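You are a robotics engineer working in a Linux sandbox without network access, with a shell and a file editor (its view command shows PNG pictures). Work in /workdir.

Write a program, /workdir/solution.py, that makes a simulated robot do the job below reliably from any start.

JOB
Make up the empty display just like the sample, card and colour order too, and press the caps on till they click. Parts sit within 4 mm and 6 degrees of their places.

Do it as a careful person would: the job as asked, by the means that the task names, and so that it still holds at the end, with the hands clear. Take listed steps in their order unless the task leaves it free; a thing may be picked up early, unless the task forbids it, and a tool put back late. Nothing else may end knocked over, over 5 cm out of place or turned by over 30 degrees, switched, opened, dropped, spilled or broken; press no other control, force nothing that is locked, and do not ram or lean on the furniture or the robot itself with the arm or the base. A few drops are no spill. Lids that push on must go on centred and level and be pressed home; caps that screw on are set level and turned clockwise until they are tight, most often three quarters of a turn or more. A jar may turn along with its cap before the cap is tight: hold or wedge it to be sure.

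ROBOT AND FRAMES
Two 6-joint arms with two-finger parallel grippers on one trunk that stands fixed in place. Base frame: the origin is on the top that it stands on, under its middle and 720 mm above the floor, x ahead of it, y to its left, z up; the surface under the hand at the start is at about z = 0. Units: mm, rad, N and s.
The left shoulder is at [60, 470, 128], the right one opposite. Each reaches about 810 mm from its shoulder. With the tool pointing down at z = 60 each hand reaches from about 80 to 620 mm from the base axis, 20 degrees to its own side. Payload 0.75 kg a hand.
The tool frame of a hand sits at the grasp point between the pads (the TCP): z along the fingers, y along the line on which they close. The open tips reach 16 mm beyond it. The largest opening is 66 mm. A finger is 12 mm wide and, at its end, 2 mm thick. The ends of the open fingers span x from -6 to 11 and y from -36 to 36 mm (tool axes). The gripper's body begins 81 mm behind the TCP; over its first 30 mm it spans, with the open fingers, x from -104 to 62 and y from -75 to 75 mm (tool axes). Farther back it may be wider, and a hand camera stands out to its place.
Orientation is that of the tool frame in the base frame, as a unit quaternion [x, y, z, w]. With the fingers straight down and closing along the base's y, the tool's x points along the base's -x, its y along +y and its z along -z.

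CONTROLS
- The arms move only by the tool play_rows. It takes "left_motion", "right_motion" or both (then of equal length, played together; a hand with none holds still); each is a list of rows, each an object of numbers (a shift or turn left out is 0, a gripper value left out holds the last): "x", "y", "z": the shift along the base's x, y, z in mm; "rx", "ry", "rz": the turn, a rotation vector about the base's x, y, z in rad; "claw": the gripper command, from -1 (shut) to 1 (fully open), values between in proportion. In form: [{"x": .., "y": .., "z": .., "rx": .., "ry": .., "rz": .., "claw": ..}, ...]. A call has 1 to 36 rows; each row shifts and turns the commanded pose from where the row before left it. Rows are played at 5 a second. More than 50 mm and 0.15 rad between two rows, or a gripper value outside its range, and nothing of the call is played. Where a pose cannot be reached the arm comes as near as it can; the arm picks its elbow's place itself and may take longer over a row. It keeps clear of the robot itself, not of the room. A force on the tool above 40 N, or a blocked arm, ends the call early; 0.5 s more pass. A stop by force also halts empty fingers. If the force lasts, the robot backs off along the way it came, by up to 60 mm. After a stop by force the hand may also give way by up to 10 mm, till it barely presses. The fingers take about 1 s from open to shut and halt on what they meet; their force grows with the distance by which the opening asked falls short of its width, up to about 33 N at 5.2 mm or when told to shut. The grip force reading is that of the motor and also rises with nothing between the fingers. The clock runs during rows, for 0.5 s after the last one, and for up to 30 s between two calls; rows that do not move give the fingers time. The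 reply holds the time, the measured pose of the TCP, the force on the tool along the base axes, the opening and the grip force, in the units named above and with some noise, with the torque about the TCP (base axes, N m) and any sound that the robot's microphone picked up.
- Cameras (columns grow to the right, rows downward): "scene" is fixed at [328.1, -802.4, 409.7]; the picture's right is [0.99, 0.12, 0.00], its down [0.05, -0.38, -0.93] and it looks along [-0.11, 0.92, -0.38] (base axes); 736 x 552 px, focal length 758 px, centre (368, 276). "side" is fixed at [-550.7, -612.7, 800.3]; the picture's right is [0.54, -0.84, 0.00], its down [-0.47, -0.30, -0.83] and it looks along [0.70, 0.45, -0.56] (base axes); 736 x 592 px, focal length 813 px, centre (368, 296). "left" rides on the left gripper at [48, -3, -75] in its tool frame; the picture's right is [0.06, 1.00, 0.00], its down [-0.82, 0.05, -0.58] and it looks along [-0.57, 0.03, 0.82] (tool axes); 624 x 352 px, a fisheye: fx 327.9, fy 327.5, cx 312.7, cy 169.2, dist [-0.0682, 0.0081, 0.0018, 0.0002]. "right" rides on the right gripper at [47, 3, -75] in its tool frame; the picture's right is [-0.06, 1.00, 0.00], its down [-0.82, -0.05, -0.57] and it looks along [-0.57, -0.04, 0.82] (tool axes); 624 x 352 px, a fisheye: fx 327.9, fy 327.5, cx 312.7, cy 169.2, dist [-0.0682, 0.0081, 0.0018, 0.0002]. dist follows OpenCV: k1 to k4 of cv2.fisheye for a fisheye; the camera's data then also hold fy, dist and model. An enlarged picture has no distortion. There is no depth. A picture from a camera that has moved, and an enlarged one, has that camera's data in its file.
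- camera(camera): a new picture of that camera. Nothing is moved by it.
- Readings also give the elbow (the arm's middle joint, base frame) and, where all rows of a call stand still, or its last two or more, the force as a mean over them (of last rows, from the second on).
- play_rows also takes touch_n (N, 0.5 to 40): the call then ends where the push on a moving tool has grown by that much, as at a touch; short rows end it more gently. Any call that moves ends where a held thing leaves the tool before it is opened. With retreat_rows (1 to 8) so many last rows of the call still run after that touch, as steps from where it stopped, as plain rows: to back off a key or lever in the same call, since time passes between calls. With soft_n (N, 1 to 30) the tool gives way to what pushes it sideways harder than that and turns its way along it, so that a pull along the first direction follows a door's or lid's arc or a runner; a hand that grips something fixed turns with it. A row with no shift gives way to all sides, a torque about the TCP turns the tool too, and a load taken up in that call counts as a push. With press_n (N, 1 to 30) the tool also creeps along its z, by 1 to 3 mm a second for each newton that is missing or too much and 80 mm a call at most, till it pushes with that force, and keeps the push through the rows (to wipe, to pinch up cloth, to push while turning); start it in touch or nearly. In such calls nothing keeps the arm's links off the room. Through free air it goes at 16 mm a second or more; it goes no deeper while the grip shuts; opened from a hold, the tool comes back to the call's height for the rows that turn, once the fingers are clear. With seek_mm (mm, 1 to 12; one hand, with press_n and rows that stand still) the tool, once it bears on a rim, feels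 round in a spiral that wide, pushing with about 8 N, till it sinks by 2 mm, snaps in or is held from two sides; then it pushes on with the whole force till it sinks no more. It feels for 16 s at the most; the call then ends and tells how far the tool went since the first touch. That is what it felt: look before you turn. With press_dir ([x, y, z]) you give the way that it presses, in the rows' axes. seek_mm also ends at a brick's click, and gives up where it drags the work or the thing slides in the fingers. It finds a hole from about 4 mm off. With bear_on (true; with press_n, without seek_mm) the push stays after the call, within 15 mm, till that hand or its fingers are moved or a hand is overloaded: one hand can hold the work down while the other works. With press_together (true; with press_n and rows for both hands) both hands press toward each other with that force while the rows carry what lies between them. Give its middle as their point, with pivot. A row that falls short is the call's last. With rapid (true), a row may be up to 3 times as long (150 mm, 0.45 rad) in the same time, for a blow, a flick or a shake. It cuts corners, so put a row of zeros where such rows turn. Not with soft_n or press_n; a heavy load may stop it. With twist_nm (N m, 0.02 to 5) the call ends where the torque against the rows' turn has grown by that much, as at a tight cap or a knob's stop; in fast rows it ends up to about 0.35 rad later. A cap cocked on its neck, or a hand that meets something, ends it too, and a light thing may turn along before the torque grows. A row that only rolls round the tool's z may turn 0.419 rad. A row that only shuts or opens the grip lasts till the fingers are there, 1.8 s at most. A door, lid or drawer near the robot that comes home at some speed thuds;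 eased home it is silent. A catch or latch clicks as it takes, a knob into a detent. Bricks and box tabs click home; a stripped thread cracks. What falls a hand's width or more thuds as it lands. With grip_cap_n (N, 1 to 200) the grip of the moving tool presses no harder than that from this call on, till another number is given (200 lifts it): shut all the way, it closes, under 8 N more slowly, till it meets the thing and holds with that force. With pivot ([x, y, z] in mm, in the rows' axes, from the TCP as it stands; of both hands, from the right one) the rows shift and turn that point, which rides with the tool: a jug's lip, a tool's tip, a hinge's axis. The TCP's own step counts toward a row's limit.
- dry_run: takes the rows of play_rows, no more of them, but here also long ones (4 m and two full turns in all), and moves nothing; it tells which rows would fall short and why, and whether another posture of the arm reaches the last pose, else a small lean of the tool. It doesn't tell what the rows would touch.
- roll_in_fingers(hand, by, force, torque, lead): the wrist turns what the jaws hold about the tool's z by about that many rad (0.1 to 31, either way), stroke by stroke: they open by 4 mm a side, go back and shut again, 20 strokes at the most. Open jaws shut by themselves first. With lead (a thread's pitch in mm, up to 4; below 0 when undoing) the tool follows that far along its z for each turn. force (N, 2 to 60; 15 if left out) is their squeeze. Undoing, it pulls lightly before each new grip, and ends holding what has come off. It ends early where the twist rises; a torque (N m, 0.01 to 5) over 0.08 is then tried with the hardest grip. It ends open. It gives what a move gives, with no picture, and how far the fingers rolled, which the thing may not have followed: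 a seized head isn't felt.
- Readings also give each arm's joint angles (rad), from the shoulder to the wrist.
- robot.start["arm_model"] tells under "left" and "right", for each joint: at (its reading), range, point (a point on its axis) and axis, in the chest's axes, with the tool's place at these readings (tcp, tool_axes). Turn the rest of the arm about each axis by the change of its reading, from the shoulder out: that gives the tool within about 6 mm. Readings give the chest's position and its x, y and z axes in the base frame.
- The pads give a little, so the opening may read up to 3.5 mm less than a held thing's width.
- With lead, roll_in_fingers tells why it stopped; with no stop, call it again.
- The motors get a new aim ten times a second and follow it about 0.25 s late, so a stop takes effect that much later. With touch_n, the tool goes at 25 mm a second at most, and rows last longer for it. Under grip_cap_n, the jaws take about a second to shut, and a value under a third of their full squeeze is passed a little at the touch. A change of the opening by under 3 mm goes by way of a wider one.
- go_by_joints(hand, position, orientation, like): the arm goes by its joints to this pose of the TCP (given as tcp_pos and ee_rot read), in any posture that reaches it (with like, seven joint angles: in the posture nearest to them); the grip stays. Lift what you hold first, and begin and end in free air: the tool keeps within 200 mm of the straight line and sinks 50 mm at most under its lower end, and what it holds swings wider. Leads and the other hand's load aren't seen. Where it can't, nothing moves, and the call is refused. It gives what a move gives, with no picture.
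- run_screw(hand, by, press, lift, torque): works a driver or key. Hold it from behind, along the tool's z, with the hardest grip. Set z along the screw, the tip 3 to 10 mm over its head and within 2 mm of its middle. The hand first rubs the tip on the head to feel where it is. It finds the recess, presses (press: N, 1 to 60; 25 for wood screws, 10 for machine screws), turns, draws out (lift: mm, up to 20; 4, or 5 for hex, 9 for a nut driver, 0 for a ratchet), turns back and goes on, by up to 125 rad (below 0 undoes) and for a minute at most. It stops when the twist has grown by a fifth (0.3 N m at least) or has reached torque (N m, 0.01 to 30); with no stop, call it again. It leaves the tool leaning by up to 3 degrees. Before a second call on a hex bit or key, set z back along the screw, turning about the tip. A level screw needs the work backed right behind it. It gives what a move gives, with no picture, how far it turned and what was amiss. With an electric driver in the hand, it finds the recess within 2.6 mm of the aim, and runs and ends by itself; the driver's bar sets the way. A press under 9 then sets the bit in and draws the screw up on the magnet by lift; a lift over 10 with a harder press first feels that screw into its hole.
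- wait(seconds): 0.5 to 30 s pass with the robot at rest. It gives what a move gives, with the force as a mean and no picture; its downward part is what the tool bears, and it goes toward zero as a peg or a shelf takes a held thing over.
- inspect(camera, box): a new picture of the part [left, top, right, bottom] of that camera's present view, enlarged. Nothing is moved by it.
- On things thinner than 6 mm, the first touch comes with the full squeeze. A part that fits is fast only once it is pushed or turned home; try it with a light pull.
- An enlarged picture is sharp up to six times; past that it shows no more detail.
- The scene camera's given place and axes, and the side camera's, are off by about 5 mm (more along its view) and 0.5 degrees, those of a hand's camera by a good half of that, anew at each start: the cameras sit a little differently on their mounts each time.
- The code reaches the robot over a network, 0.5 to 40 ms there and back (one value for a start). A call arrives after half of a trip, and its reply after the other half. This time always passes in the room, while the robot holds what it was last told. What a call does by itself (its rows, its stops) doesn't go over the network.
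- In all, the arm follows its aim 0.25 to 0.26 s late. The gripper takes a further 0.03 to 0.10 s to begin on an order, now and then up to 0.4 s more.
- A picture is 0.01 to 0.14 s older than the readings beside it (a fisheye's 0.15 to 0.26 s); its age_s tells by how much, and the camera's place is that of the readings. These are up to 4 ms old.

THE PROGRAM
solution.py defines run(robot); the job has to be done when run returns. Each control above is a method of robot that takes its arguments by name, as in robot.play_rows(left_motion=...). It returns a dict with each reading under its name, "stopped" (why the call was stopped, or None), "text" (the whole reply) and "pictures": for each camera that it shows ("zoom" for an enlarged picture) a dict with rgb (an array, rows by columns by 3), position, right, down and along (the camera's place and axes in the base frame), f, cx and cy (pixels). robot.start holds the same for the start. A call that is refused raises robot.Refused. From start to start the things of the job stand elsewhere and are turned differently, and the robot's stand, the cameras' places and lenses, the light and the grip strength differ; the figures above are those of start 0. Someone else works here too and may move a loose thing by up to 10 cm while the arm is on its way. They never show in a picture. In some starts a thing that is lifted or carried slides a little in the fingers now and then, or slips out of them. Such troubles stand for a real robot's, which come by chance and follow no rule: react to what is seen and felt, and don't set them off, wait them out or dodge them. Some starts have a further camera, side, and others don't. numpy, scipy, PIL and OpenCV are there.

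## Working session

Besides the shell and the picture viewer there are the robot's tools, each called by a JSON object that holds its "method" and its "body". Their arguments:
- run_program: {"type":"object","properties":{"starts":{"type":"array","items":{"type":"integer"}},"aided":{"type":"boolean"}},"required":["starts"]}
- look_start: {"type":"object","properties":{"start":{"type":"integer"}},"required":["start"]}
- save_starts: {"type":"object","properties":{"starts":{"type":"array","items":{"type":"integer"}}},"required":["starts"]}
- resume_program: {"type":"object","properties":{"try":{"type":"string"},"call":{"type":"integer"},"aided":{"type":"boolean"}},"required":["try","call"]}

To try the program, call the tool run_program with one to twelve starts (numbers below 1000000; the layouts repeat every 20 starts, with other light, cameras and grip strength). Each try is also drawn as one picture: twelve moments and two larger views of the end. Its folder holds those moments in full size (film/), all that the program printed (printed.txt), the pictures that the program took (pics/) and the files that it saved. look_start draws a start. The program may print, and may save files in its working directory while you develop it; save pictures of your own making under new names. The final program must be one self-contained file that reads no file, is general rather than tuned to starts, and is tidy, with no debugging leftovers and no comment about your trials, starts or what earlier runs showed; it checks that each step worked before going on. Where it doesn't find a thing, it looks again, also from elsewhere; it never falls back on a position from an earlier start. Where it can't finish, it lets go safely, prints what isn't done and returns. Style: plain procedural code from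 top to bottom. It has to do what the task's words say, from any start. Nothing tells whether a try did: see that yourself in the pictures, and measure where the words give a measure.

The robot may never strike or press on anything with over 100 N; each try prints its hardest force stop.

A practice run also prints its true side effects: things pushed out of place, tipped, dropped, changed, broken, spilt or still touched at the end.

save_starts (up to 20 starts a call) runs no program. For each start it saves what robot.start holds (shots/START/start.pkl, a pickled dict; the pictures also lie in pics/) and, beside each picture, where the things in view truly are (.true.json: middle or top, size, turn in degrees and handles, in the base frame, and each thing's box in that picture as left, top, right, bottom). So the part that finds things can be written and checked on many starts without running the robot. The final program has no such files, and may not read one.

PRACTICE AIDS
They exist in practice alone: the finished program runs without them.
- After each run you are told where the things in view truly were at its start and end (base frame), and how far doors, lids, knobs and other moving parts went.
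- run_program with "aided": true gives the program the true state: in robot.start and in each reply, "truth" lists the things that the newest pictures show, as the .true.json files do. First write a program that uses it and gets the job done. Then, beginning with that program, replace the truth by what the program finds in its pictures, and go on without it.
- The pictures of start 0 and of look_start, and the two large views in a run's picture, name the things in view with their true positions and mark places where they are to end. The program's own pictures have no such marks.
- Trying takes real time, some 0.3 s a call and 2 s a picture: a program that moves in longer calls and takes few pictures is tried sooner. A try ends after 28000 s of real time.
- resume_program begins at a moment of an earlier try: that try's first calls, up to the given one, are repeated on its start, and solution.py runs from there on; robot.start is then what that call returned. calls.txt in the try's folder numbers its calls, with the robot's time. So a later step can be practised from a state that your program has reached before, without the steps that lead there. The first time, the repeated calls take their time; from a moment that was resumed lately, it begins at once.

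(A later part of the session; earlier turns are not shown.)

{"method": "run_program", "body": {"starts": [33,34,35,36,37,38,39,1040,2041,3042,4047,5044]}}

```text
start 33: the program ran to its end; ended at 874 s after 515 calls; force stops 0; side effects: none; picture: runs/022_start33/film.png
truly, at the start (base frame, mm): display block middle [214.0, 11.0, 17.0], turned -17.0 degrees; header card middle [464.0, 225.0, 79.0], turned -85.0 degrees; clear tube middle [298.0, 194.0, 52.0], turned -102.0 degrees; brown cone middle [454.0, -146.0, 48.0], turned -77.0 degrees; clear tube middle [288.0, 145.0, 52.0], turned -102.0 degrees; pink cone middle [405.0, -158.0, 48.0], turned -77.0 degrees; clear tube middle [347.0, 184.0, 52.0], turned -102.0 degrees; white cone middle [465.0, -195.0, 48.0], turned -77.0 degrees; clear tube middle [336.0, 135.0, 52.0], turned -102.0 degrees; green cone middle [417.0, -206.0, 48.0], turned -77.0 degrees; brown cap middle [315.0, -188.0, 8.0], turned 64.0 degrees; pink cap middle [108.0, -285.0, 8.0], turned 89.0 degrees; white cap middle [440.0, 52.0, 8.0], turned 43.0 degrees; green cap middle [390.0, -300.0, 8.0], turned -5.0 degrees; tube rack middle [317.0, 164.0, 15.0], turned -102.0 degrees; cone rack middle [435.0, -176.0, 14.0], turned -77.0 degrees
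truly, at the end (base frame, mm): display block middle [214.0, 11.0, 17.0], turned -18.0 degrees; header card middle [222.0, 36.0, 81.0], turned -18.0 degrees; clear tube middle [231.0, -11.0, 55.0], turned 100.0 degrees; brown cone middle [142.0, 16.0, 54.0], turned -31.0 degrees; clear tube middle [143.0, 16.0, 55.0], turned -151.0 degrees; pink cone middle [186.0, 3.0, 54.0], turned 97.0 degrees; clear tube middle [275.0, -25.0, 55.0], turned 97.0 degrees; white cone middle [231.0, -11.0, 54.0], turned 177.0 degrees; clear tube middle [188.0, 2.0, 55.0], turned 35.0 degrees; green cone middle [274.0, -27.0, 54.0], turned 113.0 degrees; brown cap middle [143.0, 16.0, 97.0], turned -113.0 degrees; pink cap middle [188.0, 2.0, 97.0], turned -138.0 degrees; white cap middle [231.0, -11.0, 97.0], turned -143.0 degrees; green cap middle [275.0, -25.0, 97.0], turned -7.0 degrees
The display is made up.

start 34: the program ran to its end; ended at 1243 s after 732 calls; force stops 0; side effects: none; picture: runs/022_start34/film.png
truly, at the start (base frame, mm): display block middle [178.0, 68.0, 17.0], turned -82.0 degrees; header card middle [488.0, 288.0, 79.0], turned -71.0 degrees; clear tube middle [336.0, 207.0, 52.0], turned -84.0 degrees; brown cone middle [428.0, -148.0, 48.0], turned -91.0 degrees; clear tube middle [341.0, 158.0, 52.0], turned -84.0 degrees; pink cone middle [378.0, -147.0, 48.0], turned -91.0 degrees; clear tube middle [386.0, 212.0, 52.0], turned -84.0 degrees; white cone middle [427.0, -198.0, 48.0], turned -91.0 degrees; clear tube middle [391.0, 162.0, 52.0], turned -84.0 degrees; green cone middle [377.0, -197.0, 48.0], turned -91.0 degrees; brown cap middle [490.0, -67.0, 8.0], turned -116.0 degrees; pink cap middle [270.0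, -247.0, 8.0], turned 142.0 degrees; white cap middle [462.0, 157.0, 8.0], turned 50.0 degrees; green cap middle [82.0, -53.0, 8.0], turned 112.0 degrees; cone rack middle [403.0, -173.0, 14.0], turned -91.0 degrees; tube rack middle [363.0, 185.0, 15.0], turned -84.0 degrees
truly, at the end (base frame, mm): display block middle [178.0, 68.0, 17.0], turned -82.0 degrees; header card middle [206.0, 73.0, 81.0], turned -82.0 degrees; clear tube middle [152.0, 134.0, 55.0], turned -82.0 degrees; brown cone middle [152.0, 135.0, 54.0], turned -157.0 degrees; clear tube middle [159.0, 89.0, 55.0], turned -91.0 degrees; pink cone middle [160.0, 90.0, 54.0], turned -180.0 degrees; clear tube middle [166.0, 43.0, 55.0], turned -111.0 degrees; white cone middle [166.0, 43.0, 54.0], turned 152.0 degrees; clear tube middle [172.0, -3.0, 55.0], turned -142.0 degrees; green cone middle [171.0, -2.0, 54.0], turned 141.0 degrees; brown cap middle [152.0, 134.0, 97.0], turned -78.0 degrees; pink cap middle [159.0, 89.0, 97.0], turned 67.0 degrees; white cap middle [166.0, 43.0, 97.0], turned 150.0 degrees; green cap middle [172.0, -3.0, 97.0], turned 165.0 degrees; card holder middle [485.0, 287.0, 12.0], turned -71.0 degrees
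Looking again: the card sticks on its way in.
Looking again: the card sticks on its way in.
Looking again: the card does not go into its slot.
The display is made up.

start 35: the program ran to its end; ended at 795 s after 483 calls; force stops 0; side effects: none; picture: runs/022_start35/film.png
truly, at the start (base frame, mm): display block middle [299.0, 52.0, 17.0], turned -100.0 degrees; header card middle [451.0, 233.0, 79.0], turned -110.0 degrees; clear tube middle [204.0, 305.0, 52.0], turned -70.0 degrees; brown cone middle [357.0, -179.0, 48.0], turned -123.0 degrees; clear tube middle [220.0, 258.0, 52.0], turned -70.0 degrees; pink cone middle [315.0, -152.0, 48.0], turned -123.0 degrees; clear tube middle [251.0, 322.0, 52.0], turned -70.0 degrees; white cone middle [330.0, -221.0, 48.0], turned -123.0 degrees; clear tube middle [268.0, 274.0, 52.0], turned -70.0 degrees; green cone middle [288.0, -194.0, 48.0], turned -123.0 degrees; brown cap middle [110.0, 61.0, 8.0], turned 124.0 degrees; pink cap middle [409.0, 55.0, 8.0], turned 35.0 degrees; white cap middle [494.0, -187.0, 8.0], turned 123.0 degrees; green cap middle [194.0, -101.0, 8.0], turned -173.0 degrees; cone rack middle [323.0, -187.0, 14.0], turned -123.0 degrees; card holder middle [449.0, 234.0, 12.0], turned -110.0 degrees
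truly, at the end (base frame, mm): display block middle [299.0, 52.0, 17.0], turned -100.0 degrees; header card middle [329.0, 46.0, 81.0], turned -100.0 degrees; clear tube middle [296.0, 123.0, 55.0], turned -69.0 degrees; brown cone middle [297.0, 122.0, 54.0], turned 154.0 degrees; clear tube middle [288.0, 77.0, 55.0], turned -69.0 degrees; pink cone middle [288.0, 75.0, 54.0], turned 110.0 degrees; clear tube middle [280.0, 32.0, 55.0], turned -119.0 degrees; white cone middle [280.0, 30.0, 54.0], turned 58.0 degrees; clear tube middle [272.0, -13.0, 55.0], turned 141.0 degrees; green cone middle [271.0, -15.0, 54.0], turned 32.0 degrees; brown cap middle [296.0, 123.0, 97.0], turned 81.0 degrees; pink cap middle [288.0, 77.0, 97.0], turned -170.0 degrees; white cap middle [280.0, 32.0, 97.0], turned 151.0 degrees; green cap middle [272.0, -13.0, 97.0], turned -52.0 degrees; tube rack middle [233.0, 293.0, 15.0], turned -70.0 degrees; cone rack middle [321.0, -189.0, 14.0], turned -124.0 degrees
The display is made up.

start 36: the program ran to its end; ended at 903 s after 563 calls; force stops 0; side effects: none; picture: runs/022_start36/film.png
truly, at the start (base frame, mm): display block middle [187.0, -13.0, 17.0], turned 141.0 degrees; header card middle [424.0, 199.0, 79.0], turned -114.0 degrees; clear tube middle [254.0, 215.0, 52.0], turned -104.0 degrees; brown cone middle [495.0, -244.0, 48.0], turned -125.0 degrees; clear tube middle [241.0, 167.0, 52.0], turned -104.0 degrees; pink cone middle [454.0, -215.0, 48.0], turned -125.0 degrees; clear tube middle [302.0, 203.0, 52.0], turned -104.0 degrees; white cone middle [466.0, -285.0, 48.0], turned -125.0 degrees; clear tube middle [290.0, 154.0, 52.0], turned -104.0 degrees; green cone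 middle [425.0, -256.0, 48.0], turned -125.0 degrees; brown cap middle [346.0, -91.0, 8.0], turned -133.0 degrees; pink cap middle [324.0, -146.0, 8.0], turned 116.0 degrees; white cap middle [436.0, -141.0, 8.0], turned -68.0 degrees; green cap middle [319.0, -239.0, 8.0], turned 79.0 degrees; cone rack middle [460.0, -250.0, 14.0], turned -125.0 degrees; tube rack middle [272.0, 185.0, 15.0], turned -104.0 degrees
truly, at the end (base frame, mm): display block middle [187.0, -13.0, 17.0], turned 140.0 degrees; header card middle [168.0, -37.0, 81.0], turned 141.0 degrees; clear tube middle [179.0, 14.0, 55.0], turned -100.0 degrees; brown cone middle [249.0, -47.0, 54.0], turned 32.0 degrees; clear tube middle [250.0, -45.0, 55.0], turned 5.0 degrees; pink cone middle [214.0, -17.0, 54.0], turned 54.0 degrees; clear tube middle [144.0, 43.0, 55.0], turned -100.0 degrees; white cone middle [178.0, 14.0, 54.0], turned 65.0 degrees; clear tube middle [214.0, -16.0, 55.0], turned 28.0 degrees; green cone middle [144.0, 42.0, 54.0], turned 62.0 degrees; brown cap middle [250.0, -45.0, 97.0], turned 113.0 degrees; pink cap middle [214.0, -16.0, 97.0], turned -80.0 degrees; white cap middle [179.0, 14.0, 97.0], turned 16.0 degrees; green cap middle [144.0, 43.0, 97.0], turned -37.0 degrees; tube rack middle [268.0, 188.0, 15.0], turned -104.0 degrees; cone rack middle [457.0, -252.0, 14.0], turned -124.0 degrees
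The display is made up.

start 37: the program ran to its end; ended at 854 s after 525 calls; force stops 0; side effects: none; picture: runs/022_start37/film.png
truly, at the start (base frame, mm): display block middle [243.0, 19.0, 17.0], turned -3.0 degrees; header card middle [440.0, 146.0, 79.0], turned -95.0 degrees; clear tube middle [185.0, 254.0, 52.0], turned -111.0 degrees; brown cone middle [322.0, -245.0, 48.0], turned -105.0 degrees; clear tube middle [167.0, 207.0, 52.0], turned -111.0 degrees; pink cone middle [274.0, -233.0, 48.0], turned -105.0 degrees; clear tube middle [232.0, 236.0, 52.0], turned -111.0 degrees; white cone middle [310.0, -294.0, 48.0], turned -105.0 degrees; clear tube middle [214.0, 190.0, 52.0], turned -111.0 degrees; green cone middle [261.0, -281.0, 48.0], turned -105.0 degrees; brown cap middle [58.0, 93.0, 8.0], turned -105.0 degrees; pink cap middle [50.0, -87.0, 8.0], turned 102.0 degrees; white cap middle [389.0, -97.0, 8.0], turned 169.0 degrees; green cap middle [179.0, -153.0, 8.0], turned -47.0 degrees; card holder middle [438.0, 146.0, 12.0], turned -95.0 degrees; cone rack middle [292.0, -263.0, 14.0], turned -105.0 degrees
truly, at the end (base frame, mm): display block middle [243.0, 19.0, 17.0], turned -3.0 degrees; header card middle [245.0, 47.0, 81.0], turned -3.0 degrees; clear tube middle [265.0, 1.0, 55.0], turned 93.0 degrees; brown cone middle [173.0, 8.0, 54.0], turned 152.0 degrees; clear tube middle [173.0, 7.0, 55.0], turned -97.0 degrees; pink cone middle [218.0, 6.0, 54.0], turned 157.0 degrees; clear tube middle [310.0, -1.0, 55.0], turned 117.0 degrees; white cone middle [264.0, 2.0, 54.0], turned 134.0 degrees; clear tube middle [218.0, 4.0, 55.0], turned 112.0 degrees; green cone middle [308.0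, -2.0, 54.0], turned 140.0 degrees; brown cap middle [173.0, 7.0, 97.0], turned 11.0 degrees; pink cap middle [218.0, 4.0, 97.0], turned -63.0 degrees; white cap middle [265.0, 1.0, 97.0], turned 45.0 degrees; green cap middle [310.0, -1.0, 97.0], turned 175.0 degrees; cone rack middle [290.0, -265.0, 14.0], turned -104.0 degrees; tube rack middle [195.0, 227.0, 15.0], turned -111.0 degrees
The display is made up.

start 38: the program ran to its end; ended at 979 s after 588 calls; force stops 0; side effects: none; picture: runs/022_start38/film.png
truly, at the start (base frame, mm): display block middle [168.0, 14.0, 17.0], turned 145.0 degrees; header card middle [418.0, 242.0, 79.0], turned -84.0 degrees; clear tube middle [202.0, 236.0, 52.0], turned -74.0 degrees; brown cone middle [333.0, -148.0, 48.0], turned -80.0 degrees; clear tube middle [216.0, 188.0, 52.0], turned -74.0 degrees; pink cone middle [283.0, -157.0, 48.0], turned -80.0 degrees; clear tube middle [250.0, 250.0, 52.0], turned -74.0 degrees; white cone middle [341.0, -197.0, 48.0], turned -80.0 degrees; clear tube middle [264.0, 202.0, 52.0], turned -74.0 degrees; green cone middle [292.0, -206.0, 48.0], turned -80.0 degrees; brown cap middle [181.0, -207.0, 8.0], turned 87.0 degrees; pink cap middle [422.0, -48.0, 8.0], turned -98.0 degrees; white cap middle [334.0, -63.0, 8.0], turned -52.0 degrees; green cap middle [214.0, -318.0, 8.0], turned 144.0 degrees; cone rack middle [312.0, -177.0, 14.0], turned -80.0 degrees; tube rack middle [233.0, 219.0, 15.0], turned -74.0 degrees
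truly, at the end (base frame, mm): display block middle [167.0, 16.0, 17.0], turned 146.0 degrees; header card middle [151.0, -6.0, 81.0], turned 146.0 degrees; clear tube middle [233.0, -10.0, 55.0], turned 73.0 degrees; brown cone middle [235.0, -8.0, 54.0], turned -179.0 degrees; clear tube middle [194.0, 16.0, 55.0], turned -102.0 degrees; pink cone middle [195.0, 16.0, 54.0], turned 165.0 degrees; clear tube middle [157.0, 42.0, 55.0], turned -87.0 degrees; white cone middle [158.0, 42.0, 54.0], turned -176.0 degrees; clear tube middle [119.0, 68.0, 55.0], turned -92.0 degrees; green cone middle [119.0, 67.0, 54.0], turned 170.0 degrees; brown cap middle [233.0, -10.0, 97.0], turned 67.0 degrees; pink cap middle [194.0, 16.0, 97.0], turned -72.0 degrees; white cap middle [157.0, 42.0, 97.0], turned -161.0 degrees; green cap middle [119.0, 68.0, 97.0], turned 63.0 degrees; tube rack middle [231.0, 223.0, 15.0], turned -74.0 degrees; card holder middle [416.0, 242.0, 12.0], turned -84.0 degrees
Looking again: the green cap is not where it was.
The display is made up.

start 39: the program ran to its end; ended at 892 s after 551 calls; force stops 0; side effects: none; picture: runs/022_start39/film.png
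truly, at the start (base frame, mm): display block middle [299.0, 94.0, 17.0], turned 178.0 degrees; header card middle [372.0, 297.0, 79.0], turned -83.0 degrees; clear tube middle [222.0, 336.0, 52.0], turned -72.0 degrees; brown cone middle [312.0, -123.0, 48.0], turned -67.0 degrees; clear tube middle [238.0, 289.0, 52.0], turned -72.0 degrees; pink cone middle [266.0, -142.0, 48.0], turned -67.0 degrees; clear tube middle [270.0, 352.0, 52.0], turned -72.0 degrees; white cone middle [332.0, -169.0, 48.0], turned -67.0 degrees; clear tube middle [285.0, 304.0, 52.0], turned -72.0 degrees; green cone middle [286.0, -188.0, 48.0], turned -67.0 degrees; brown cap middle [75.0, -134.0, 8.0], turned -89.0 degrees; pink cap middle [114.0, 118.0, 8.0], turned 108.0 degrees; white cap middle [328.0, -37.0, 8.0], turned -70.0 degrees; green cap middle [378.0, -33.0, 8.0], turned 18.0 degrees; cone rack middle [299.0, -156.0, 14.0], turned -67.0 degrees; card holder middle [369.0, 296.0, 12.0], turned -83.0 degrees
truly, at the end (base frame, mm): display block middle [299.0, 94.0, 17.0], turned 178.0 degrees; header card middle [297.0, 67.0, 81.0], turned 177.0 degrees; clear tube middle [368.0, 108.0, 55.0], turned 153.0 degrees; brown cone middle [368.0, 110.0, 54.0], turned -38.0 degrees; clear tube middle [322.0, 110.0, 55.0], turned -40.0 degrees; pink cone middle [322.0, 112.0, 54.0], turned -52.0 degrees; clear tube middle [277.0, 111.0, 55.0], turned 147.0 degrees; white cone middle [277.0, 112.0, 54.0], turned -166.0 degrees; clear tube middle [230.0, 113.0, 55.0], turned -36.0 degrees; green cone middle [233.0, 113.0, 54.0], turned -169.0 degrees; brown cap middle [368.0, 108.0, 97.0], turned -57.0 degrees; pink cap middle [322.0, 110.0, 97.0], turned 132.0 degrees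; white cap middle [277.0, 111.0, 97.0], turned 100.0 degrees; green cap middle [230.0, 113.0, 97.0], turned -164.0 degrees; tube rack middle [248.0, 324.0, 15.0], turned -72.0 degrees; card holder middle [369.0, 296.0, 12.0], turned -83.0 degrees
The display is made up.

start 1040: the program ran to its end; ended at 1405 s after 774 calls; force stops 0; side effects: none; picture: runs/022_start1040/film.png
truly, at the start (base frame, mm): display block middle [231.0, -107.0, 17.0], turned -160.0 degrees; header card middle [496.0, 111.0, 79.0], turned -75.0 degrees; clear tube middle [255.0, 204.0, 52.0], turned -68.0 degrees; brown cone middle [347.0, -237.0, 48.0], turned -88.0 degrees; clear tube middle [274.0, 158.0, 52.0], turned -68.0 degrees; pink cone middle [297.0, -239.0, 48.0], turned -88.0 degrees; clear tube middle [302.0, 223.0, 52.0], turned -68.0 degrees; white cone middle [349.0, -287.0, 48.0], turned -88.0 degrees; clear tube middle [320.0, 176.0, 52.0], turned -68.0 degrees; green cone middle [299.0, -289.0, 48.0], turned -88.0 degrees; brown cap middle [444.0, -262.0, 8.0], turned -12.0 degrees; pink cap middle [397.0, 29.0, 8.0], turned 20.0 degrees; white cap middle [401.0, -157.0, 8.0], turned 87.0 degrees; green cap middle [135.0, -215.0, 8.0], turned 154.0 degrees; cone rack middle [323.0, -263.0, 14.0], turned -88.0 degrees; tube rack middle [288.0, 190.0, 15.0], turned -68.0 degrees
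truly, at the end (base frame, mm): display block middle [231.0, -107.0, 17.0], turned -160.0 degrees; header card middle [246.0, -129.0, 94.0], turned -160.0 degrees; clear tube middle [290.0, -69.0, 55.0], turned 143.0 degrees; brown cone middle [291.0, -69.0, 54.0], turned 175.0 degrees; clear tube middle [247.0, -84.0, 55.0], turned 135.0 degrees; pink cone middle [247.0, -82.0, 54.0], turned 142.0 degrees; clear tube middle [204.0, -101.0, 55.0], turned 117.0 degrees; white cone middle [203.0, -99.0, 54.0], turned -175.0 degrees; clear tube middle [161.0, -116.0, 55.0], turned 121.0 degrees; green cone middle [159.0, -115.0, 54.0], turned -175.0 degrees; brown cap middle [290.0, -69.0, 97.0], turned -164.0 degrees; pink cap middle [247.0, -84.0, 97.0], turned 14.0 degrees; white cap middle [204.0, -101.0, 97.0], turned 113.0 degrees; green cap middle [161.0, -116.0, 97.0], turned 92.0 degrees; cone rack middle [321.0, -265.0, 14.0], turned -89.0 degrees; tube rack middle [286.0, 194.0, 15.0], turned -68.0 degrees
Looking again: the card does not sit in its place.
Looking again: the card is not found.
Looking again: the card is not found.
Looking again: the card is not found.
Looking again: the card is not found.
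Looking again: the card is not found.
Looking again: the card is not found.
Not in place: card.

start 2041: the program ran to its end; ended at 997 s after 562 calls; force stops 0; side effects: none; picture: runs/022_start2041/film.png
truly, at the start (base frame, mm): display block middle [117.0, 238.0, 17.0], turned 47.0 degrees; header card middle [469.0, 159.0, 79.0], turned -86.0 degrees; clear tube middle [265.0, 313.0, 52.0], turned -94.0 degrees; brown cone middle [426.0, -166.0, 48.0], turned -96.0 degrees; clear tube middle [261.0, 263.0, 52.0], turned -94.0 degrees; pink cone middle [377.0, -161.0, 48.0], turned -96.0 degrees; clear tube middle [315.0, 309.0, 52.0], turned -94.0 degrees; white cone middle [421.0, -216.0, 48.0], turned -96.0 degrees; clear tube middle [311.0, 259.0, 52.0], turned -94.0 degrees; green cone middle [372.0, -211.0, 48.0], turned -96.0 degrees; brown cap middle [337.0, 113.0, 8.0], turned 105.0 degrees; pink cap middle [349.0, 178.0, 8.0], turned -85.0 degrees; white cap middle [285.0, -268.0, 8.0], turned 10.0 degrees; green cap middle [382.0, 64.0, 8.0], turned 91.0 degrees; cone rack middle [399.0, -188.0, 14.0], turned -96.0 degrees; tube rack middle [288.0, 286.0, 15.0], turned -94.0 degrees
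truly, at the end (base frame, mm): display block middle [117.0, 238.0, 17.0], turned 47.0 degrees; header card middle [95.0, 258.0, 81.0], turned 47.0 degrees; clear tube middle [144.0, 244.0, 55.0], turned -6.0 degrees; brown cone middle [82.0, 177.0, 54.0], turned 41.0 degrees; clear tube middle [82.0, 176.0, 55.0], turned -100.0 degrees; pink cone middle [115.0, 212.0, 54.0], turned 65.0 degrees; clear tube middle [175.0, 278.0, 55.0], turned -135.0 degrees; white cone middle [144.0, 245.0, 54.0], turned -168.0 degrees; clear tube middle [113.0, 211.0, 55.0], turned -134.0 degrees; green cone middle [175.0, 279.0, 54.0], turned 0.0 degrees; brown cap middle [82.0, 176.0, 97.0], turned -65.0 degrees; pink cap middle [113.0, 211.0, 97.0], turned -5.0 degrees; white cap middle [144.0, 244.0, 97.0], turned 163.0 degrees; green cap middle [175.0, 278.0, 97.0], turned -154.0 degrees; tube rack middle [284.0, 288.0, 15.0], turned -95.0 degrees
Looking again: the pink cone does not sit in its place.
The display is made up.

start 3042: the program ran to its end; ended at 785 s after 489 calls; force stops 0; side effects: none; picture: runs/022_start3042/film.png
truly, at the start (base frame, mm): display block middle [222.0, -4.0, 17.0], turned -52.0 degrees; header card middle [444.0, 163.0, 79.0], turned -70.0 degrees; clear tube middle [188.0, 260.0, 52.0], turned -123.0 degrees; brown cone middle [294.0, -261.0, 48.0], turned -73.0 degrees; clear tube middle [161.0, 218.0, 52.0], turned -123.0 degrees; pink cone middle [246.0, -276.0, 48.0], turned -73.0 degrees; clear tube middle [230.0, 233.0, 52.0], turned -123.0 degrees; white cone middle [309.0, -309.0, 48.0], turned -73.0 degrees; clear tube middle [203.0, 191.0, 52.0], turned -123.0 degrees; green cone middle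 [261.0, -323.0, 48.0], turned -73.0 degrees; brown cap middle [373.0, -158.0, 8.0], turned -20.0 degrees; pink cap middle [296.0, -163.0, 8.0], turned -107.0 degrees; white cap middle [421.0, -148.0, 8.0], turned -91.0 degrees; green cap middle [80.0, -84.0, 8.0], turned -90.0 degrees; cone rack middle [277.0, -292.0, 14.0], turned -73.0 degrees; card holder middle [442.0, 162.0, 12.0], turned -70.0 degrees
truly, at the end (base frame, mm): display block middle [222.0, -4.0, 17.0], turned -52.0 degrees; header card middle [243.0, 13.0, 81.0], turned -52.0 degrees; clear tube middle [224.0, -33.0, 55.0], turned 73.0 degrees; brown cone middle [164.0, 40.0, 54.0], turned 84.0 degrees; clear tube middle [167.0, 41.0, 55.0], turned -127.0 degrees; pink cone middle [194.0, 3.0, 54.0], turned 85.0 degrees; clear tube middle [252.0, -68.0, 55.0], turned 64.0 degrees; white cone middle [221.0, -33.0, 54.0], turned 88.0 degrees; clear tube middle [195.0, 4.0, 55.0], turned -99.0 degrees; green cone middle [250.0, -67.0, 54.0], turned 64.0 degrees; brown cap middle [167.0, 41.0, 97.0], turned 137.0 degrees; pink cap middle [195.0, 4.0, 97.0], turned -71.0 degrees; white cap middle [224.0, -33.0, 97.0], turned 50.0 degrees; green cap middle [252.0, -68.0, 97.0], turned 13.0 degrees; cone rack middle [276.0, -293.0, 14.0], turned -73.0 degrees; tube rack middle [191.0, 227.0, 15.0], turned -122.0 degrees
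The display is made up.

start 4047: the program ran to its end; ended at 888 s after 574 calls; force stops 0; side effects: none; picture: runs/022_start4047/film.png
truly, at the start (base frame, mm): display block middle [237.0, -13.0, 17.0], turned 178.0 degrees; header card middle [434.0, 231.0, 79.0], turned -114.0 degrees; clear tube middle [188.0, 146.0, 52.0], turned -93.0 degrees; brown cone middle [435.0, -161.0, 48.0], turned -93.0 degrees; clear tube middle [185.0, 96.0, 52.0], turned -93.0 degrees; pink cone middle [385.0, -158.0, 48.0], turned -93.0 degrees; clear tube middle [238.0, 144.0, 52.0], turned -93.0 degrees; white cone middle [432.0, -211.0, 48.0], turned -93.0 degrees; clear tube middle [235.0, 94.0, 52.0], turned -93.0 degrees; green cone middle [382.0, -208.0, 48.0], turned -93.0 degrees; brown cap middle [403.0, 58.0, 8.0], turned -14.0 degrees; pink cap middle [213.0, -100.0, 8.0], turned -65.0 degrees; white cap middle [244.0, -253.0, 8.0], turned 135.0 degrees; green cap middle [347.0, 114.0, 8.0], turned 127.0 degrees; tube rack middle [212.0, 120.0, 15.0], turned -93.0 degrees; cone rack middle [409.0, -185.0, 14.0], turned -93.0 degrees
truly, at the end (base frame, mm): display block middle [236.0, -13.0, 17.0], turned 178.0 degrees; header card middle [236.0, -42.0, 81.0], turned 178.0 degrees; clear tube middle [306.0, 1.0, 55.0], turned -97.0 degrees; brown cone middle [304.0, 1.0, 54.0], turned 49.0 degrees; clear tube middle [259.0, 2.0, 55.0], turned -56.0 degrees; pink cone middle [258.0, 1.0, 54.0], turned 57.0 degrees; clear tube middle [214.0, 3.0, 55.0], turned 159.0 degrees; white cone middle [213.0, 3.0, 54.0], turned 81.0 degrees; clear tube middle [167.0, 5.0, 55.0], turned -98.0 degrees; green cone middle [166.0,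 5.0, 54.0], turned 64.0 degrees; brown cap middle [306.0, 1.0, 97.0], turned 29.0 degrees; pink cap middle [259.0, 2.0, 97.0], turned -63.0 degrees; white cap middle [214.0, 3.0, 97.0], turned -71.0 degrees; green cap middle [167.0, 5.0, 97.0], turned 161.0 degrees; card holder middle [429.0, 234.0, 12.0], turned -114.0 degrees
The display is made up.

start 5044: the program ran to its end; ended at 812 s after 490 calls; force stops 0; side effects: none; picture: runs/022_start5044/film.png
truly, at the start (base frame, mm): display block middle [424.0, 1.0, 17.0], turned -19.0 degrees; header card middle [397.0, 195.0, 79.0], turned -88.0 degrees; clear tube middle [256.0, 231.0, 52.0], turned -116.0 degrees; brown cone middle [365.0, -191.0, 48.0], turned -60.0 degrees; clear tube middle [234.0, 186.0, 52.0], turned -116.0 degrees; pink cone middle [321.0, -216.0, 48.0], turned -60.0 degrees; clear tube middle [301.0, 209.0, 52.0], turned -116.0 degrees; white cone middle [390.0, -235.0, 48.0], turned -60.0 degrees; clear tube middle [279.0, 164.0, 52.0], turned -116.0 degrees; green cone middle [346.0, -259.0, 48.0], turned -60.0 degrees; brown cap middle [285.0, -109.0, 8.0], turned -169.0 degrees; pink cap middle [231.0, -333.0, 8.0], turned -79.0 degrees; white cap middle [221.0, -61.0, 8.0], turned 123.0 degrees; green cap middle [139.0, -236.0, 8.0], turned -114.0 degrees; cone rack middle [356.0, -225.0, 14.0], turned -60.0 degrees; card holder middle [395.0, 195.0, 12.0], turned -88.0 degrees
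truly, at the end (base frame, mm): display block middle [424.0, 1.0, 17.0], turned -19.0 degrees; header card middle [434.0, 30.0, 80.0], turned -19.0 degrees; clear tube middle [441.0, -21.0, 55.0], turned 166.0 degrees; brown cone middle [354.0, 8.0, 54.0], turned 76.0 degrees; clear tube middle [354.0, 8.0, 55.0], turned 104.0 degrees; pink cone middle [399.0, -7.0, 54.0], turned 100.0 degrees; clear tube middle [484.0, -36.0, 55.0], turned 113.0 degrees; white cone middle [441.0, -21.0, 54.0], turned 43.0 degrees; clear tube middle [397.0, -7.0, 55.0], turned 104.0 degrees; green cone middle [485.0, -36.0, 54.0], turned 152.0 degrees; brown cap middle [354.0, 8.0, 97.0], turned 3.0 degrees; pink cap middle [397.0, -7.0, 97.0], turned 62.0 degrees; white cap middle [441.0, -21.0, 97.0], turned -118.0 degrees; green cap middle [484.0, -36.0, 97.0], turned 31.0 degrees; cone rack middle [354.0, -227.0, 14.0], turned -61.0 degrees; tube rack middle [265.0, 201.0, 15.0], turned -117.0 degrees
The display is made up.
```

```bash
cd /workdir && grep -E "TROUBLE|BLOCKED|MOVED|LOST|STOPPED" runs/022_start*/log.txt | cut -c6-120 | grep -v "card is not\|LOST card"; grep "PLAN card" -A75 runs/022_start1040/log.txt | cut -c1-170 | head -90
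```

```text
022_start1040/log.txt:[505 847s] TROUBLE the card does not sit in its place
022_start2041/log.txt:[67 146s] BLOCKED tube 1 0 0 0
022_start2041/log.txt:[256 442s] TROUBLE the pink cone does not sit in its place
022_start3042/log.txt:[106 199s] BLOCKED tube 2 0 0 0
022_start33/log.txt:[143 264s] BLOCKED tube 3 0 0 0
022_start33/log.txt:[488 835s] BLOCKED card 0 0 0
022_start34/log.txt:[134 254s] BLOCKED tube 3 0 0 0
022_start34/log.txt:[184 327s] BLOCKED tube 4 0 0 0
022_start34/log.txt:[492 803s] TROUBLE the card sticks on its way in
022_start34/log.txt:[551 926s] BLOCKED card 0 0 0
022_start34/log.txt:[574 952s] TROUBLE the card sticks on its way in
022_start34/log.txt:[642 1081s] TROUBLE the card does not go into its slot
022_start34/log.txt:[700 1202s] BLOCKED card 0 0 0
022_start34/log.txt:[705 1208s] BLOCKED card 0 0.70 0.20
022_start35/log.txt:[168 294s] BLOCKED tube 4 0 0 0
022_start35/log.txt:[179 306s] BLOCKED tube 4 0 0.70 0.20
022_start36/log.txt:[63 144s] BLOCKED tube 1 0 0 0
022_start36/log.txt:[69 151s] BLOCKED tube 1 0 0.70 0.20
022_start36/log.txt:[119 228s] BLOCKED tube 2 0 0 0
022_start36/log.txt:[169 301s] BLOCKED tube 3 0 0 0
022_start36/log.txt:[207 353s] BLOCKED tube 4 0 0 0
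022_start36/log.txt:[507 828s] BLOCKED card 0 0 0
022_start36/log.txt:[518 841s] BLOCKED card 0 0.70 0.20
022_start36/log.txt:[524 847s] BLOCKED card 0 -0.70 -0.20
022_start37/log.txt:[69 143s] BLOCKED tube 1 0 0 0
022_start37/log.txt:[490 805s] BLOCKED card 0 0 0
022_start38/log.txt:[100 208s] BLOCKED tube 2 0 0 0
022_start38/log.txt:[199 340s] BLOCKED tube 4 0 0 0
022_start38/log.txt:[451 744s] TROUBLE the green cap is not where it was
022_start38/log.txt:[491 823s] MOVED green cap (0.96 [ 21.35 -57.17  -0.2 ])
022_start38/log.txt:[494 832s] LOST green cap (0.96 [ 238.39 -372.63    0.74])
022_start39/log.txt:[143 269s] BLOCKED tube 3 0 0 0
022_start39/log.txt:[196 335s] BLOCKED tube 4 0 0 0
022_start39/log.txt:[523 852s] BLOCKED card 0 0 0
022_start4047/log.txt:[434 704s] BLOCKED green cap 0 0 0
022_start4047/log.txt:[482 771s] BLOCKED card 0 0 0
022_start4047/log.txt:[493 783s] BLOCKED card 0 0.70 0.20
022_start4047/log.txt:[504 796s] BLOCKED card 0 -0.70 -0.20
022_start4047/log.txt:[514 807s] BLOCKED card 0.70 0 0.10
022_start4047/log.txt:[526 821s] BLOCKED card -0.70 0 -0.10
022_start4047/log.txt:[537 835s] BLOCKED card 0 1.50 0.20
022_start5044/log.txt:[130 249s] BLOCKED tube 3 0 0 0
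[442 731s] PLAN card inf 3.45 left 40.00 [-30.06  -0.   135.52]
[444 741s]   fit holder 0.89 80 [-1.3  -1.12  0.14  0.    0.   -0.28]
[444 741s]   fit card 0.73 55 [ 0.01  0.07 -0.01 -0.98  0.   -0.08]
[447 746s] settle left 1 [0.59 0.85 0.45] [-0.04  0.14  0.09]
[448 746s]   fit card 0.54 71 [-0.01 -0.02 -0.    0.22 -0.   -0.02]
[450 748s] settle left 2 [ 0.52 -0.67  1.36] [ 0.05 -0.19 -0.09]
[451 750s] gripped card 1.60
[455 758s] watch right 1.56 [180.  50. 315.] 300.00
[457 763s]   held card 0.91 170 [-6.21  1.02 -7.39  1.25  2.44  0.32]
[461 776s] settle right 1 [1.31 0.68 0.71] [ 0.17 -0.07 -0.15]
[463 779s] settle right 2 [-0.56  0.15 -0.48] [-0.06 -0.01 -0.01]
[464 781s] gripped card 1.40
[471 804s] watch left 1.63 [45. 50.  0.] 300.00
[474 809s]   block right 0.71 77 [ 0.2  -0.56  0.92  0.03  0.    0.06]
[474 809s]   block left 0.88 440 [ 3.82  1.59  1.    0.13 -0.41 -0.39]
[474 809s]   wider 0.80 (0.80 0.67 0.75 0.77 0.72 0.83 0.68)
[474 809s]   held card 0.80 172 [-6.69 -2.88 -3.89 -1.27  1.8   0.51]
[479 818s] settle right 2 [0.54 1.05 1.83] [ 0.26 -0.26  0.4 ]
[481 818s]   block right 0.55 107 [ 0.21  0.4   0.08  0.01 -0.02 -0.03]
[481 818s]   block left 0.83 353 [ 3.26  0.96  0.41  0.06 -0.27 -0.43]
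[481 818s]   wider 0.60 (0.83 0.61 0.83 0.85 0.62 0.66 0.65)
[481 818s]   held card 0.85 151 [ 3.18  0.72 -7.24  0.45 -0.58 -0.12]
[486 824s] settle right 4 [ 0.5   1.1  -0.04] [ 0.11 -0.13 -0.12]
[486 824s] dip from [-55.44  -1.66   4.48]
[487 826s] dip to [-54.35  -0.89  -2.49]
[488 828s] dip to [-52.55  -1.93 -10.97]
[489 829s] swing [[ 57.21   0.54   3.27] [-62.17   1.21  -8.87]]
[490 830s] swing [[ 57.29  -0.44   3.42] [-62.09  -0.42  -8.77]]
[491 832s] swing [[ 57.66  -0.62  -1.35] [-62.18  -1.23  -7.44]]
[492 833s] swing [[ 60.32  -2.03  -7.3 ] [-59.68  -2.36  -7.7 ]]
[494 833s]   block right 0.54 105 [-1.05 -0.79  0.21 -0.06  0.25  0.35]
[494 833s]   block left 0.77 348 [-0.09 -0.08  0.2   0.01  0.01 -0.  ]
[494 833s]   held card 0.94 137 [-15.56   0.88   4.85   0.38   6.91   0.07]
[494 833s] swung [[ 44.41  -1.02  -9.93] [-74.76  -1.48   4.09]]
[494 833s] going in [-15.18  -1.25  23.08   0.02   6.71   0.21]
[495 836s] going in [ 1.98 -1.61 10.48 -0.32  0.39  0.31]
[497 838s] going in [ 4.18 -7.23  6.98 -0.42  0.38  1.  ]
[499 841s] going in [ 8.22 -7.53  3.32 -0.29 -0.33  1.17]
[505 847s]   block right 0.56 98 [-2.63 -0.7  -0.25 -0.06  0.24  0.34]
[505 847s]   block left 0.76 307 [-0.22 -0.08 -0.   -0.05  0.01  0.04]
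[505 847s]   fit card 0.27 94 [-0.02 -0.06 -1.48  1.4  -0.02  0.05]
[505 847s] TROUBLE the card does not sit in its place
[540 920s]   fit block 0.79 553 [-2.55 -0.83  0.39 -0.05  0.21  0.27]
[540 920s]   fit cone rack 0.94 343 [-0.24  1.39 -0.57  0.01  0.14  0.1 ]
[540 920s]   fit holder 0.89 356 [ 2.29 -0.89 -0.52 -0.02 -0.    0.38]
[540 920s]   fit tube rack 0.89 686 [ 1.34  0.35 -0.91 -0.   -0.07  0.63]
[540 920s] watch right 1.75 [270.  38. 270.] 300.00
[543 928s]   fit block 0.95 283 [-0.11  0.67 -0.9   0.05  0.16  0.05]
[543 928s]   fit card 0.03 150 [-0.   -0.03  1.11  0.36 -0.01 -0.01]
[543 928s] watch left 1.83 [195.  50. 180.] 300.00
[546 936s]   fit holder 0.86 178 [-2.5   2.54  0.04  0.06 -0.02 -0.24]
[546 936s]   fit card 0.01 137 [ 0.01 -0.   -0.    0.01  0.   -0.  ]
[546 936s] LOST card False
[546 936s] TROUBLE the card is not found
[578 998s]   fit block 0.62 784 [-0.26  0.22 -1.74 -0.03 -0.14  0.02]
[578 998s]   fit cone rack 0.79 380 [ 0.22 -0.91 -0.12  0.04 -0.    0.04]
[578 998s]   fit holder 0.90 356 [ 1.88 -3.05  1.26 -0.05  0.02  0.06]
[578 998s]   fit tube rack 0.80 699 [ 0.39  0.18  0.79 -0.   -0.01  0.12]
[578 998s] watch right 2.23 [330.  50. 180.] 300.00
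[581 1010s]   fit block 0.83 308 [-0.25 -0.06  1.03 -0.06  0.16  0.4 ]
[581 1010s]   fit card 0.06 126 [ 0.07  0.01  0.66  0.14  0.02 -0.02]
[581 1010s] watch left 1.50 [ 90.  25. 135.] 300.00
[584 1017s]   fit holder 0.62 194 [ 1.82  3.02 -0.24  0.07  0.01 -0.6 ]
[584 1017s]   fit card 0.02 132 [ 0.02  0.04  0.2   0.05 -0.   -0.03]
[584 1017s] LOST card False
[584 1017s] TROUBLE the card is not found
[616 1080s]   fit block 0.51 880 [ 1.16  0.07 -0.46  0.04 -0.16 -0.31]
[616 1080s]   fit cone rack 0.76 345 [-0.79 -0.25  0.44 -0.01  0.03 -0.1 ]
[616 1080s]   fit holder 0.80 383 [-2.15 -2.34 -0.49 -0.05 -0.02  0.54]
[616 1080s]   fit tube rack 0.84 730 [-0.32 -0.49 -0.51 -0.    0.01 -0.06]
[616 1080s] watch right 1.91 [240.  50. 180.] 300.00
[619 1087s]   fit block 0.95 324 [-1.16 -0.1  -0.29  0.15  0.18  0.07]
[619 1087s]   fit card 0.08 120 [ 0.02 -0.13  1.84  1.72 -0.01 -0.04]
[619 1087s] watch left 1.46 [150.  38. 180.] 300.00
[622 1094s]   fit holder 0.82 195 [-1.31  2.75 -0.03  0.01 -0.04 -0.29]
[622 1094s]   fit card 0.27 139 [-0.02  0.01 -0.45  1.12  0.01  0.04]
```

```bash
cd /workdir && grep "PLAN card" -A200 runs/022_start34/log.txt | cut -c1-150 | grep -v "block\|fit .*cap\|rack\|settle" | head -120
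```

```text
[453 744s] PLAN card 0.01 0.01 left -0.00 [  2.5   0.  139. ]
[455 748s]   fit holder 1.00 90 [-1.26  0.86 -0.16 -0.    0.01 -0.08]
[455 748s]   fit card 0.71 70 [-0.01 -0.12  0.   -1.21  0.01 -0.36]
[458 752s]   fit card 0.67 88 [ 0.    0.03  0.02  0.28 -0.    0.1 ]
[460 755s] gripped card 1.30
[465 768s] watch right 1.65 [300.  38. 270.] 300.00
[468 773s]   held card 0.98 95 [-1.45 -0.27 -1.2  -0.66 -0.14 -0.19]
[474 780s]   wider 0.82 (0.89 0.87 0.84 0.85 0.77 0.88 0.82)
[474 780s]   held card 0.82 159 [-4.13 -0.05  0.1  -0.06  1.22  0.21]
[479 786s] dip from [-53.96  -0.68   2.1 ]
[480 788s] dip to [-56.54  -1.85  -6.25]
[481 790s] swing [[ 58.53  -0.09   7.35] [-60.87  -0.28  -4.63]]
[482 791s] swing [[ 58.9   -0.16   4.72] [-60.48  -0.16  -7.52]]
[483 792s] swing [[ 57.55  -1.07  -2.83] [-62.32  -0.3   -8.46]]
[484 794s] swing [[ 58.1   -0.39  -3.17] [-61.9   -0.11  -4.1 ]]
[486 794s]   held card 1.00 76 [ 1.1  -0.53  0.01 -0.09 -0.4   0.63]
[486 794s] swung [[ 59.88  -0.22  -3.14] [-60.11  -0.36  -5.02]]
[486 794s] going in [-0.11 -0.29 21.92 -0.16 -0.9   0.07]
[488 797s] going in [ 0.78  0.63 21.89  0.24 -0.5   0.03]
[490 800s] going in [ 0.82  0.66 21.45  0.29 -0.35  0.07]
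[492 803s] going in [ 0.69  0.77 21.23  0.25 -0.13  0.09]
[492 803s] TROUBLE the card sticks on its way in
[533 895s]   fit holder 0.99 167 [ 1.49  0.09  0.14 -0.   -0.03  0.09]
[534 902s] watch right 1.33 [300.  25. 270.] 300.00
[537 906s]   wider 0.83 (0.83 0.92 0.74 0.77 0.78 0.72 0.80)
[537 906s]   held card 0.83 92 [ 3.71  0.46  1.06  0.31 -1.82 -0.67]
[544 914s]   wider 0.86 (0.86 1.00 0.88 0.92 0.83 0.89 1.00)
[544 914s]   held card 1.00 165 [ 1.75 -0.   -0.07  0.23 -1.91 -0.02]
[549 922s] dip from [-51.69   1.04   4.74]
[550 924s] dip to [-53.31   0.32  -2.38]
[551 926s] dip to [-51.04  -0.68  -3.46]
[551 926s] BLOCKED card 0 0 0
[555 928s]   held card 1.00 160 [-3.69 -0.02 -0.35  0.01  1.58 -0.12]
[560 934s] dip from [-53.93   1.     4.22]
[561 936s] dip to [-52.91   1.53  -2.89]
[562 938s] dip to [-48.04   1.33  -5.65]
[563 939s] swing [[ 61.41   0.6    7.52] [-57.86   0.86  -5.68]]
[564 940s] swing [[ 61.48   0.68   7.63] [-57.76   0.92  -5.84]]
[565 942s] swing [[ 60.88   0.34   1.99] [-58.88   0.67  -5.5 ]]
[566 943s] swing [[ 61.28  -0.75  -5.8 ] [-58.71  -0.14  -7.12]]
[568 943s]   held card 1.00 99 [-8.04 -0.46  1.27 -0.25  4.7   0.53]
[568 943s] swung [[ 52.24  -0.66  -8.84] [-67.44  -0.49  -0.08]]
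[568 943s] going in [-7.6  -0.58 21.54 -0.    4.19 -0.08]
[570 947s] going in [ 8.03 -0.46 19.73  0.43 -1.89 -0.  ]
[572 950s] going in [10.06 -0.81 17.    0.26 -1.68 -0.16]
[574 952s] going in [12.28 -0.75 15.24  0.07 -1.91 -0.2 ]
[574 952s] TROUBLE the card sticks on its way in
[616 1046s]   fit holder 0.83 270 [ 0.43 -0.25  0.14 -0.    0.01 -0.12]
[617 1052s] watch right 1.76 [300.  38. 270.] 300.00
[620 1056s]   wider 0.76 (0.76 0.81 0.55 0.73 0.57 1.00 0.62)
[620 1056s]   held card 1.00 83 [-25.75   0.84   2.43   0.35  10.66  -0.35]
[623 1059s]   held card 0.95 101 [ 0.4   0.04  0.56 -0.24 -0.21 -0.2 ]
[630 1068s]   held card 0.96 168 [ 2.05 -0.11 -0.46  0.21 -0.17  0.23]
[635 1074s] dip from [54.41 -0.08  4.04]
[636 1076s] dip to [53.45 -0.43 -7.93]
[637 1077s] swing [[ 58.81  -0.45  -9.67] [-60.47  -0.06   3.45]]
[638 1078s] swing [[ 60.31  -0.39  -9.19] [-59.02   0.1    3.44]]
[639 1080s] swing [[ 62.12   0.28  -7.35] [-57.72   0.13  -1.2 ]]
[640 1081s] swing [[ 62.6    0.18  -5.84] [-57.4    0.29  -5.9 ]]
[642 1081s]   held card 0.99 94 [-5.83 -0.6   0.85 -0.33  3.31  0.47]
[642 1081s] swung [[ 55.59   0.1   -8.41] [-64.2   -0.6   -1.43]]
[642 1081s] TROUBLE the card does not go into its slot
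[683 1175s]   fit holder 0.62 216 [-0.39  1.19  0.3   0.01  0.01 -0.02]
[684 1182s] watch right 1.56 [255.  50. 270.] 380.00
[687 1186s]   held card 0.99 135 [ 2.64  0.6   5.52  0.48 -0.78 -0.56]
[694 1194s]   wider 0.80 (0.81 0.76 0.95 0.84 0.82 0.67 0.71)
[694 1194s]   held card 0.95 186 [ 3.45  0.02 -0.44  0.06  0.08 -0.11]
[699 1200s] dip from [54.09 -0.24  4.48]
[700 1202s] dip to [54.75  0.81  2.2 ]
[700 1202s] BLOCKED card 0 0 0
[703 1204s]   held card 0.96 183 [ 0.6  -0.23 -1.4  -0.12 -0.17 -0.02]
[704 1205s] dip from [55.05  1.34  5.52]
[705 1208s] dip to [55.42  2.23  0.89]
[705 1208s] BLOCKED card 0 0.70 0.20
[710 1211s]   held card 0.93 182 [-0.64  0.23 -0.1   0.05 -0.15  0.11]
[711 1212s] dip from [54.21 -0.62  2.82]
[712 1215s] dip to [52.85 -1.21 -7.99]
[713 1216s] swing [[ 59.    -0.94 -10.8 ] [-60.3   -1.01   2.08]]
[714 1217s] swing [[ 60.09  -0.28  -9.65] [-59.26  -0.39   2.83]]
[715 1218s] swing [[ 62.08   0.68  -6.97] [-57.78   0.58  -1.29]]
[716 1220s] swing [[ 62.52   0.43  -5.8 ] [-57.47   0.22  -6.23]]
[718 1220s]   wider 0.79 (0.79 0.89 0.63 0.87 0.67 0.65 1.00)
[718 1220s]   held card 1.00 106 [ 1.19 -1.15 -1.87 -0.6  -0.77  0.15]
[718 1220s] swung [[ 62.63  -0.55  -7.25] [-57.35  -0.84  -9.06]]
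[718 1220s] going in [ 2.64 -0.7  17.85 -0.76 -0.86  0.13]
[719 1222s] going in [ 1.65 -0.2   9.91 -0.04 -0.31 -0.1 ]
[720 1223s] going in [ 1.6  -0.07  4.08 -0.02 -0.3  -0.05]
[726 1229s]   fit card 0.93 151 [-0.14 -0.1   0.86  0.13 -0.07 -0.22]
[726 1229s] SITS card [-0.23 -0.26  0.86] 0.15
[732 1243s] real 1670.36 cpu 141.22
```

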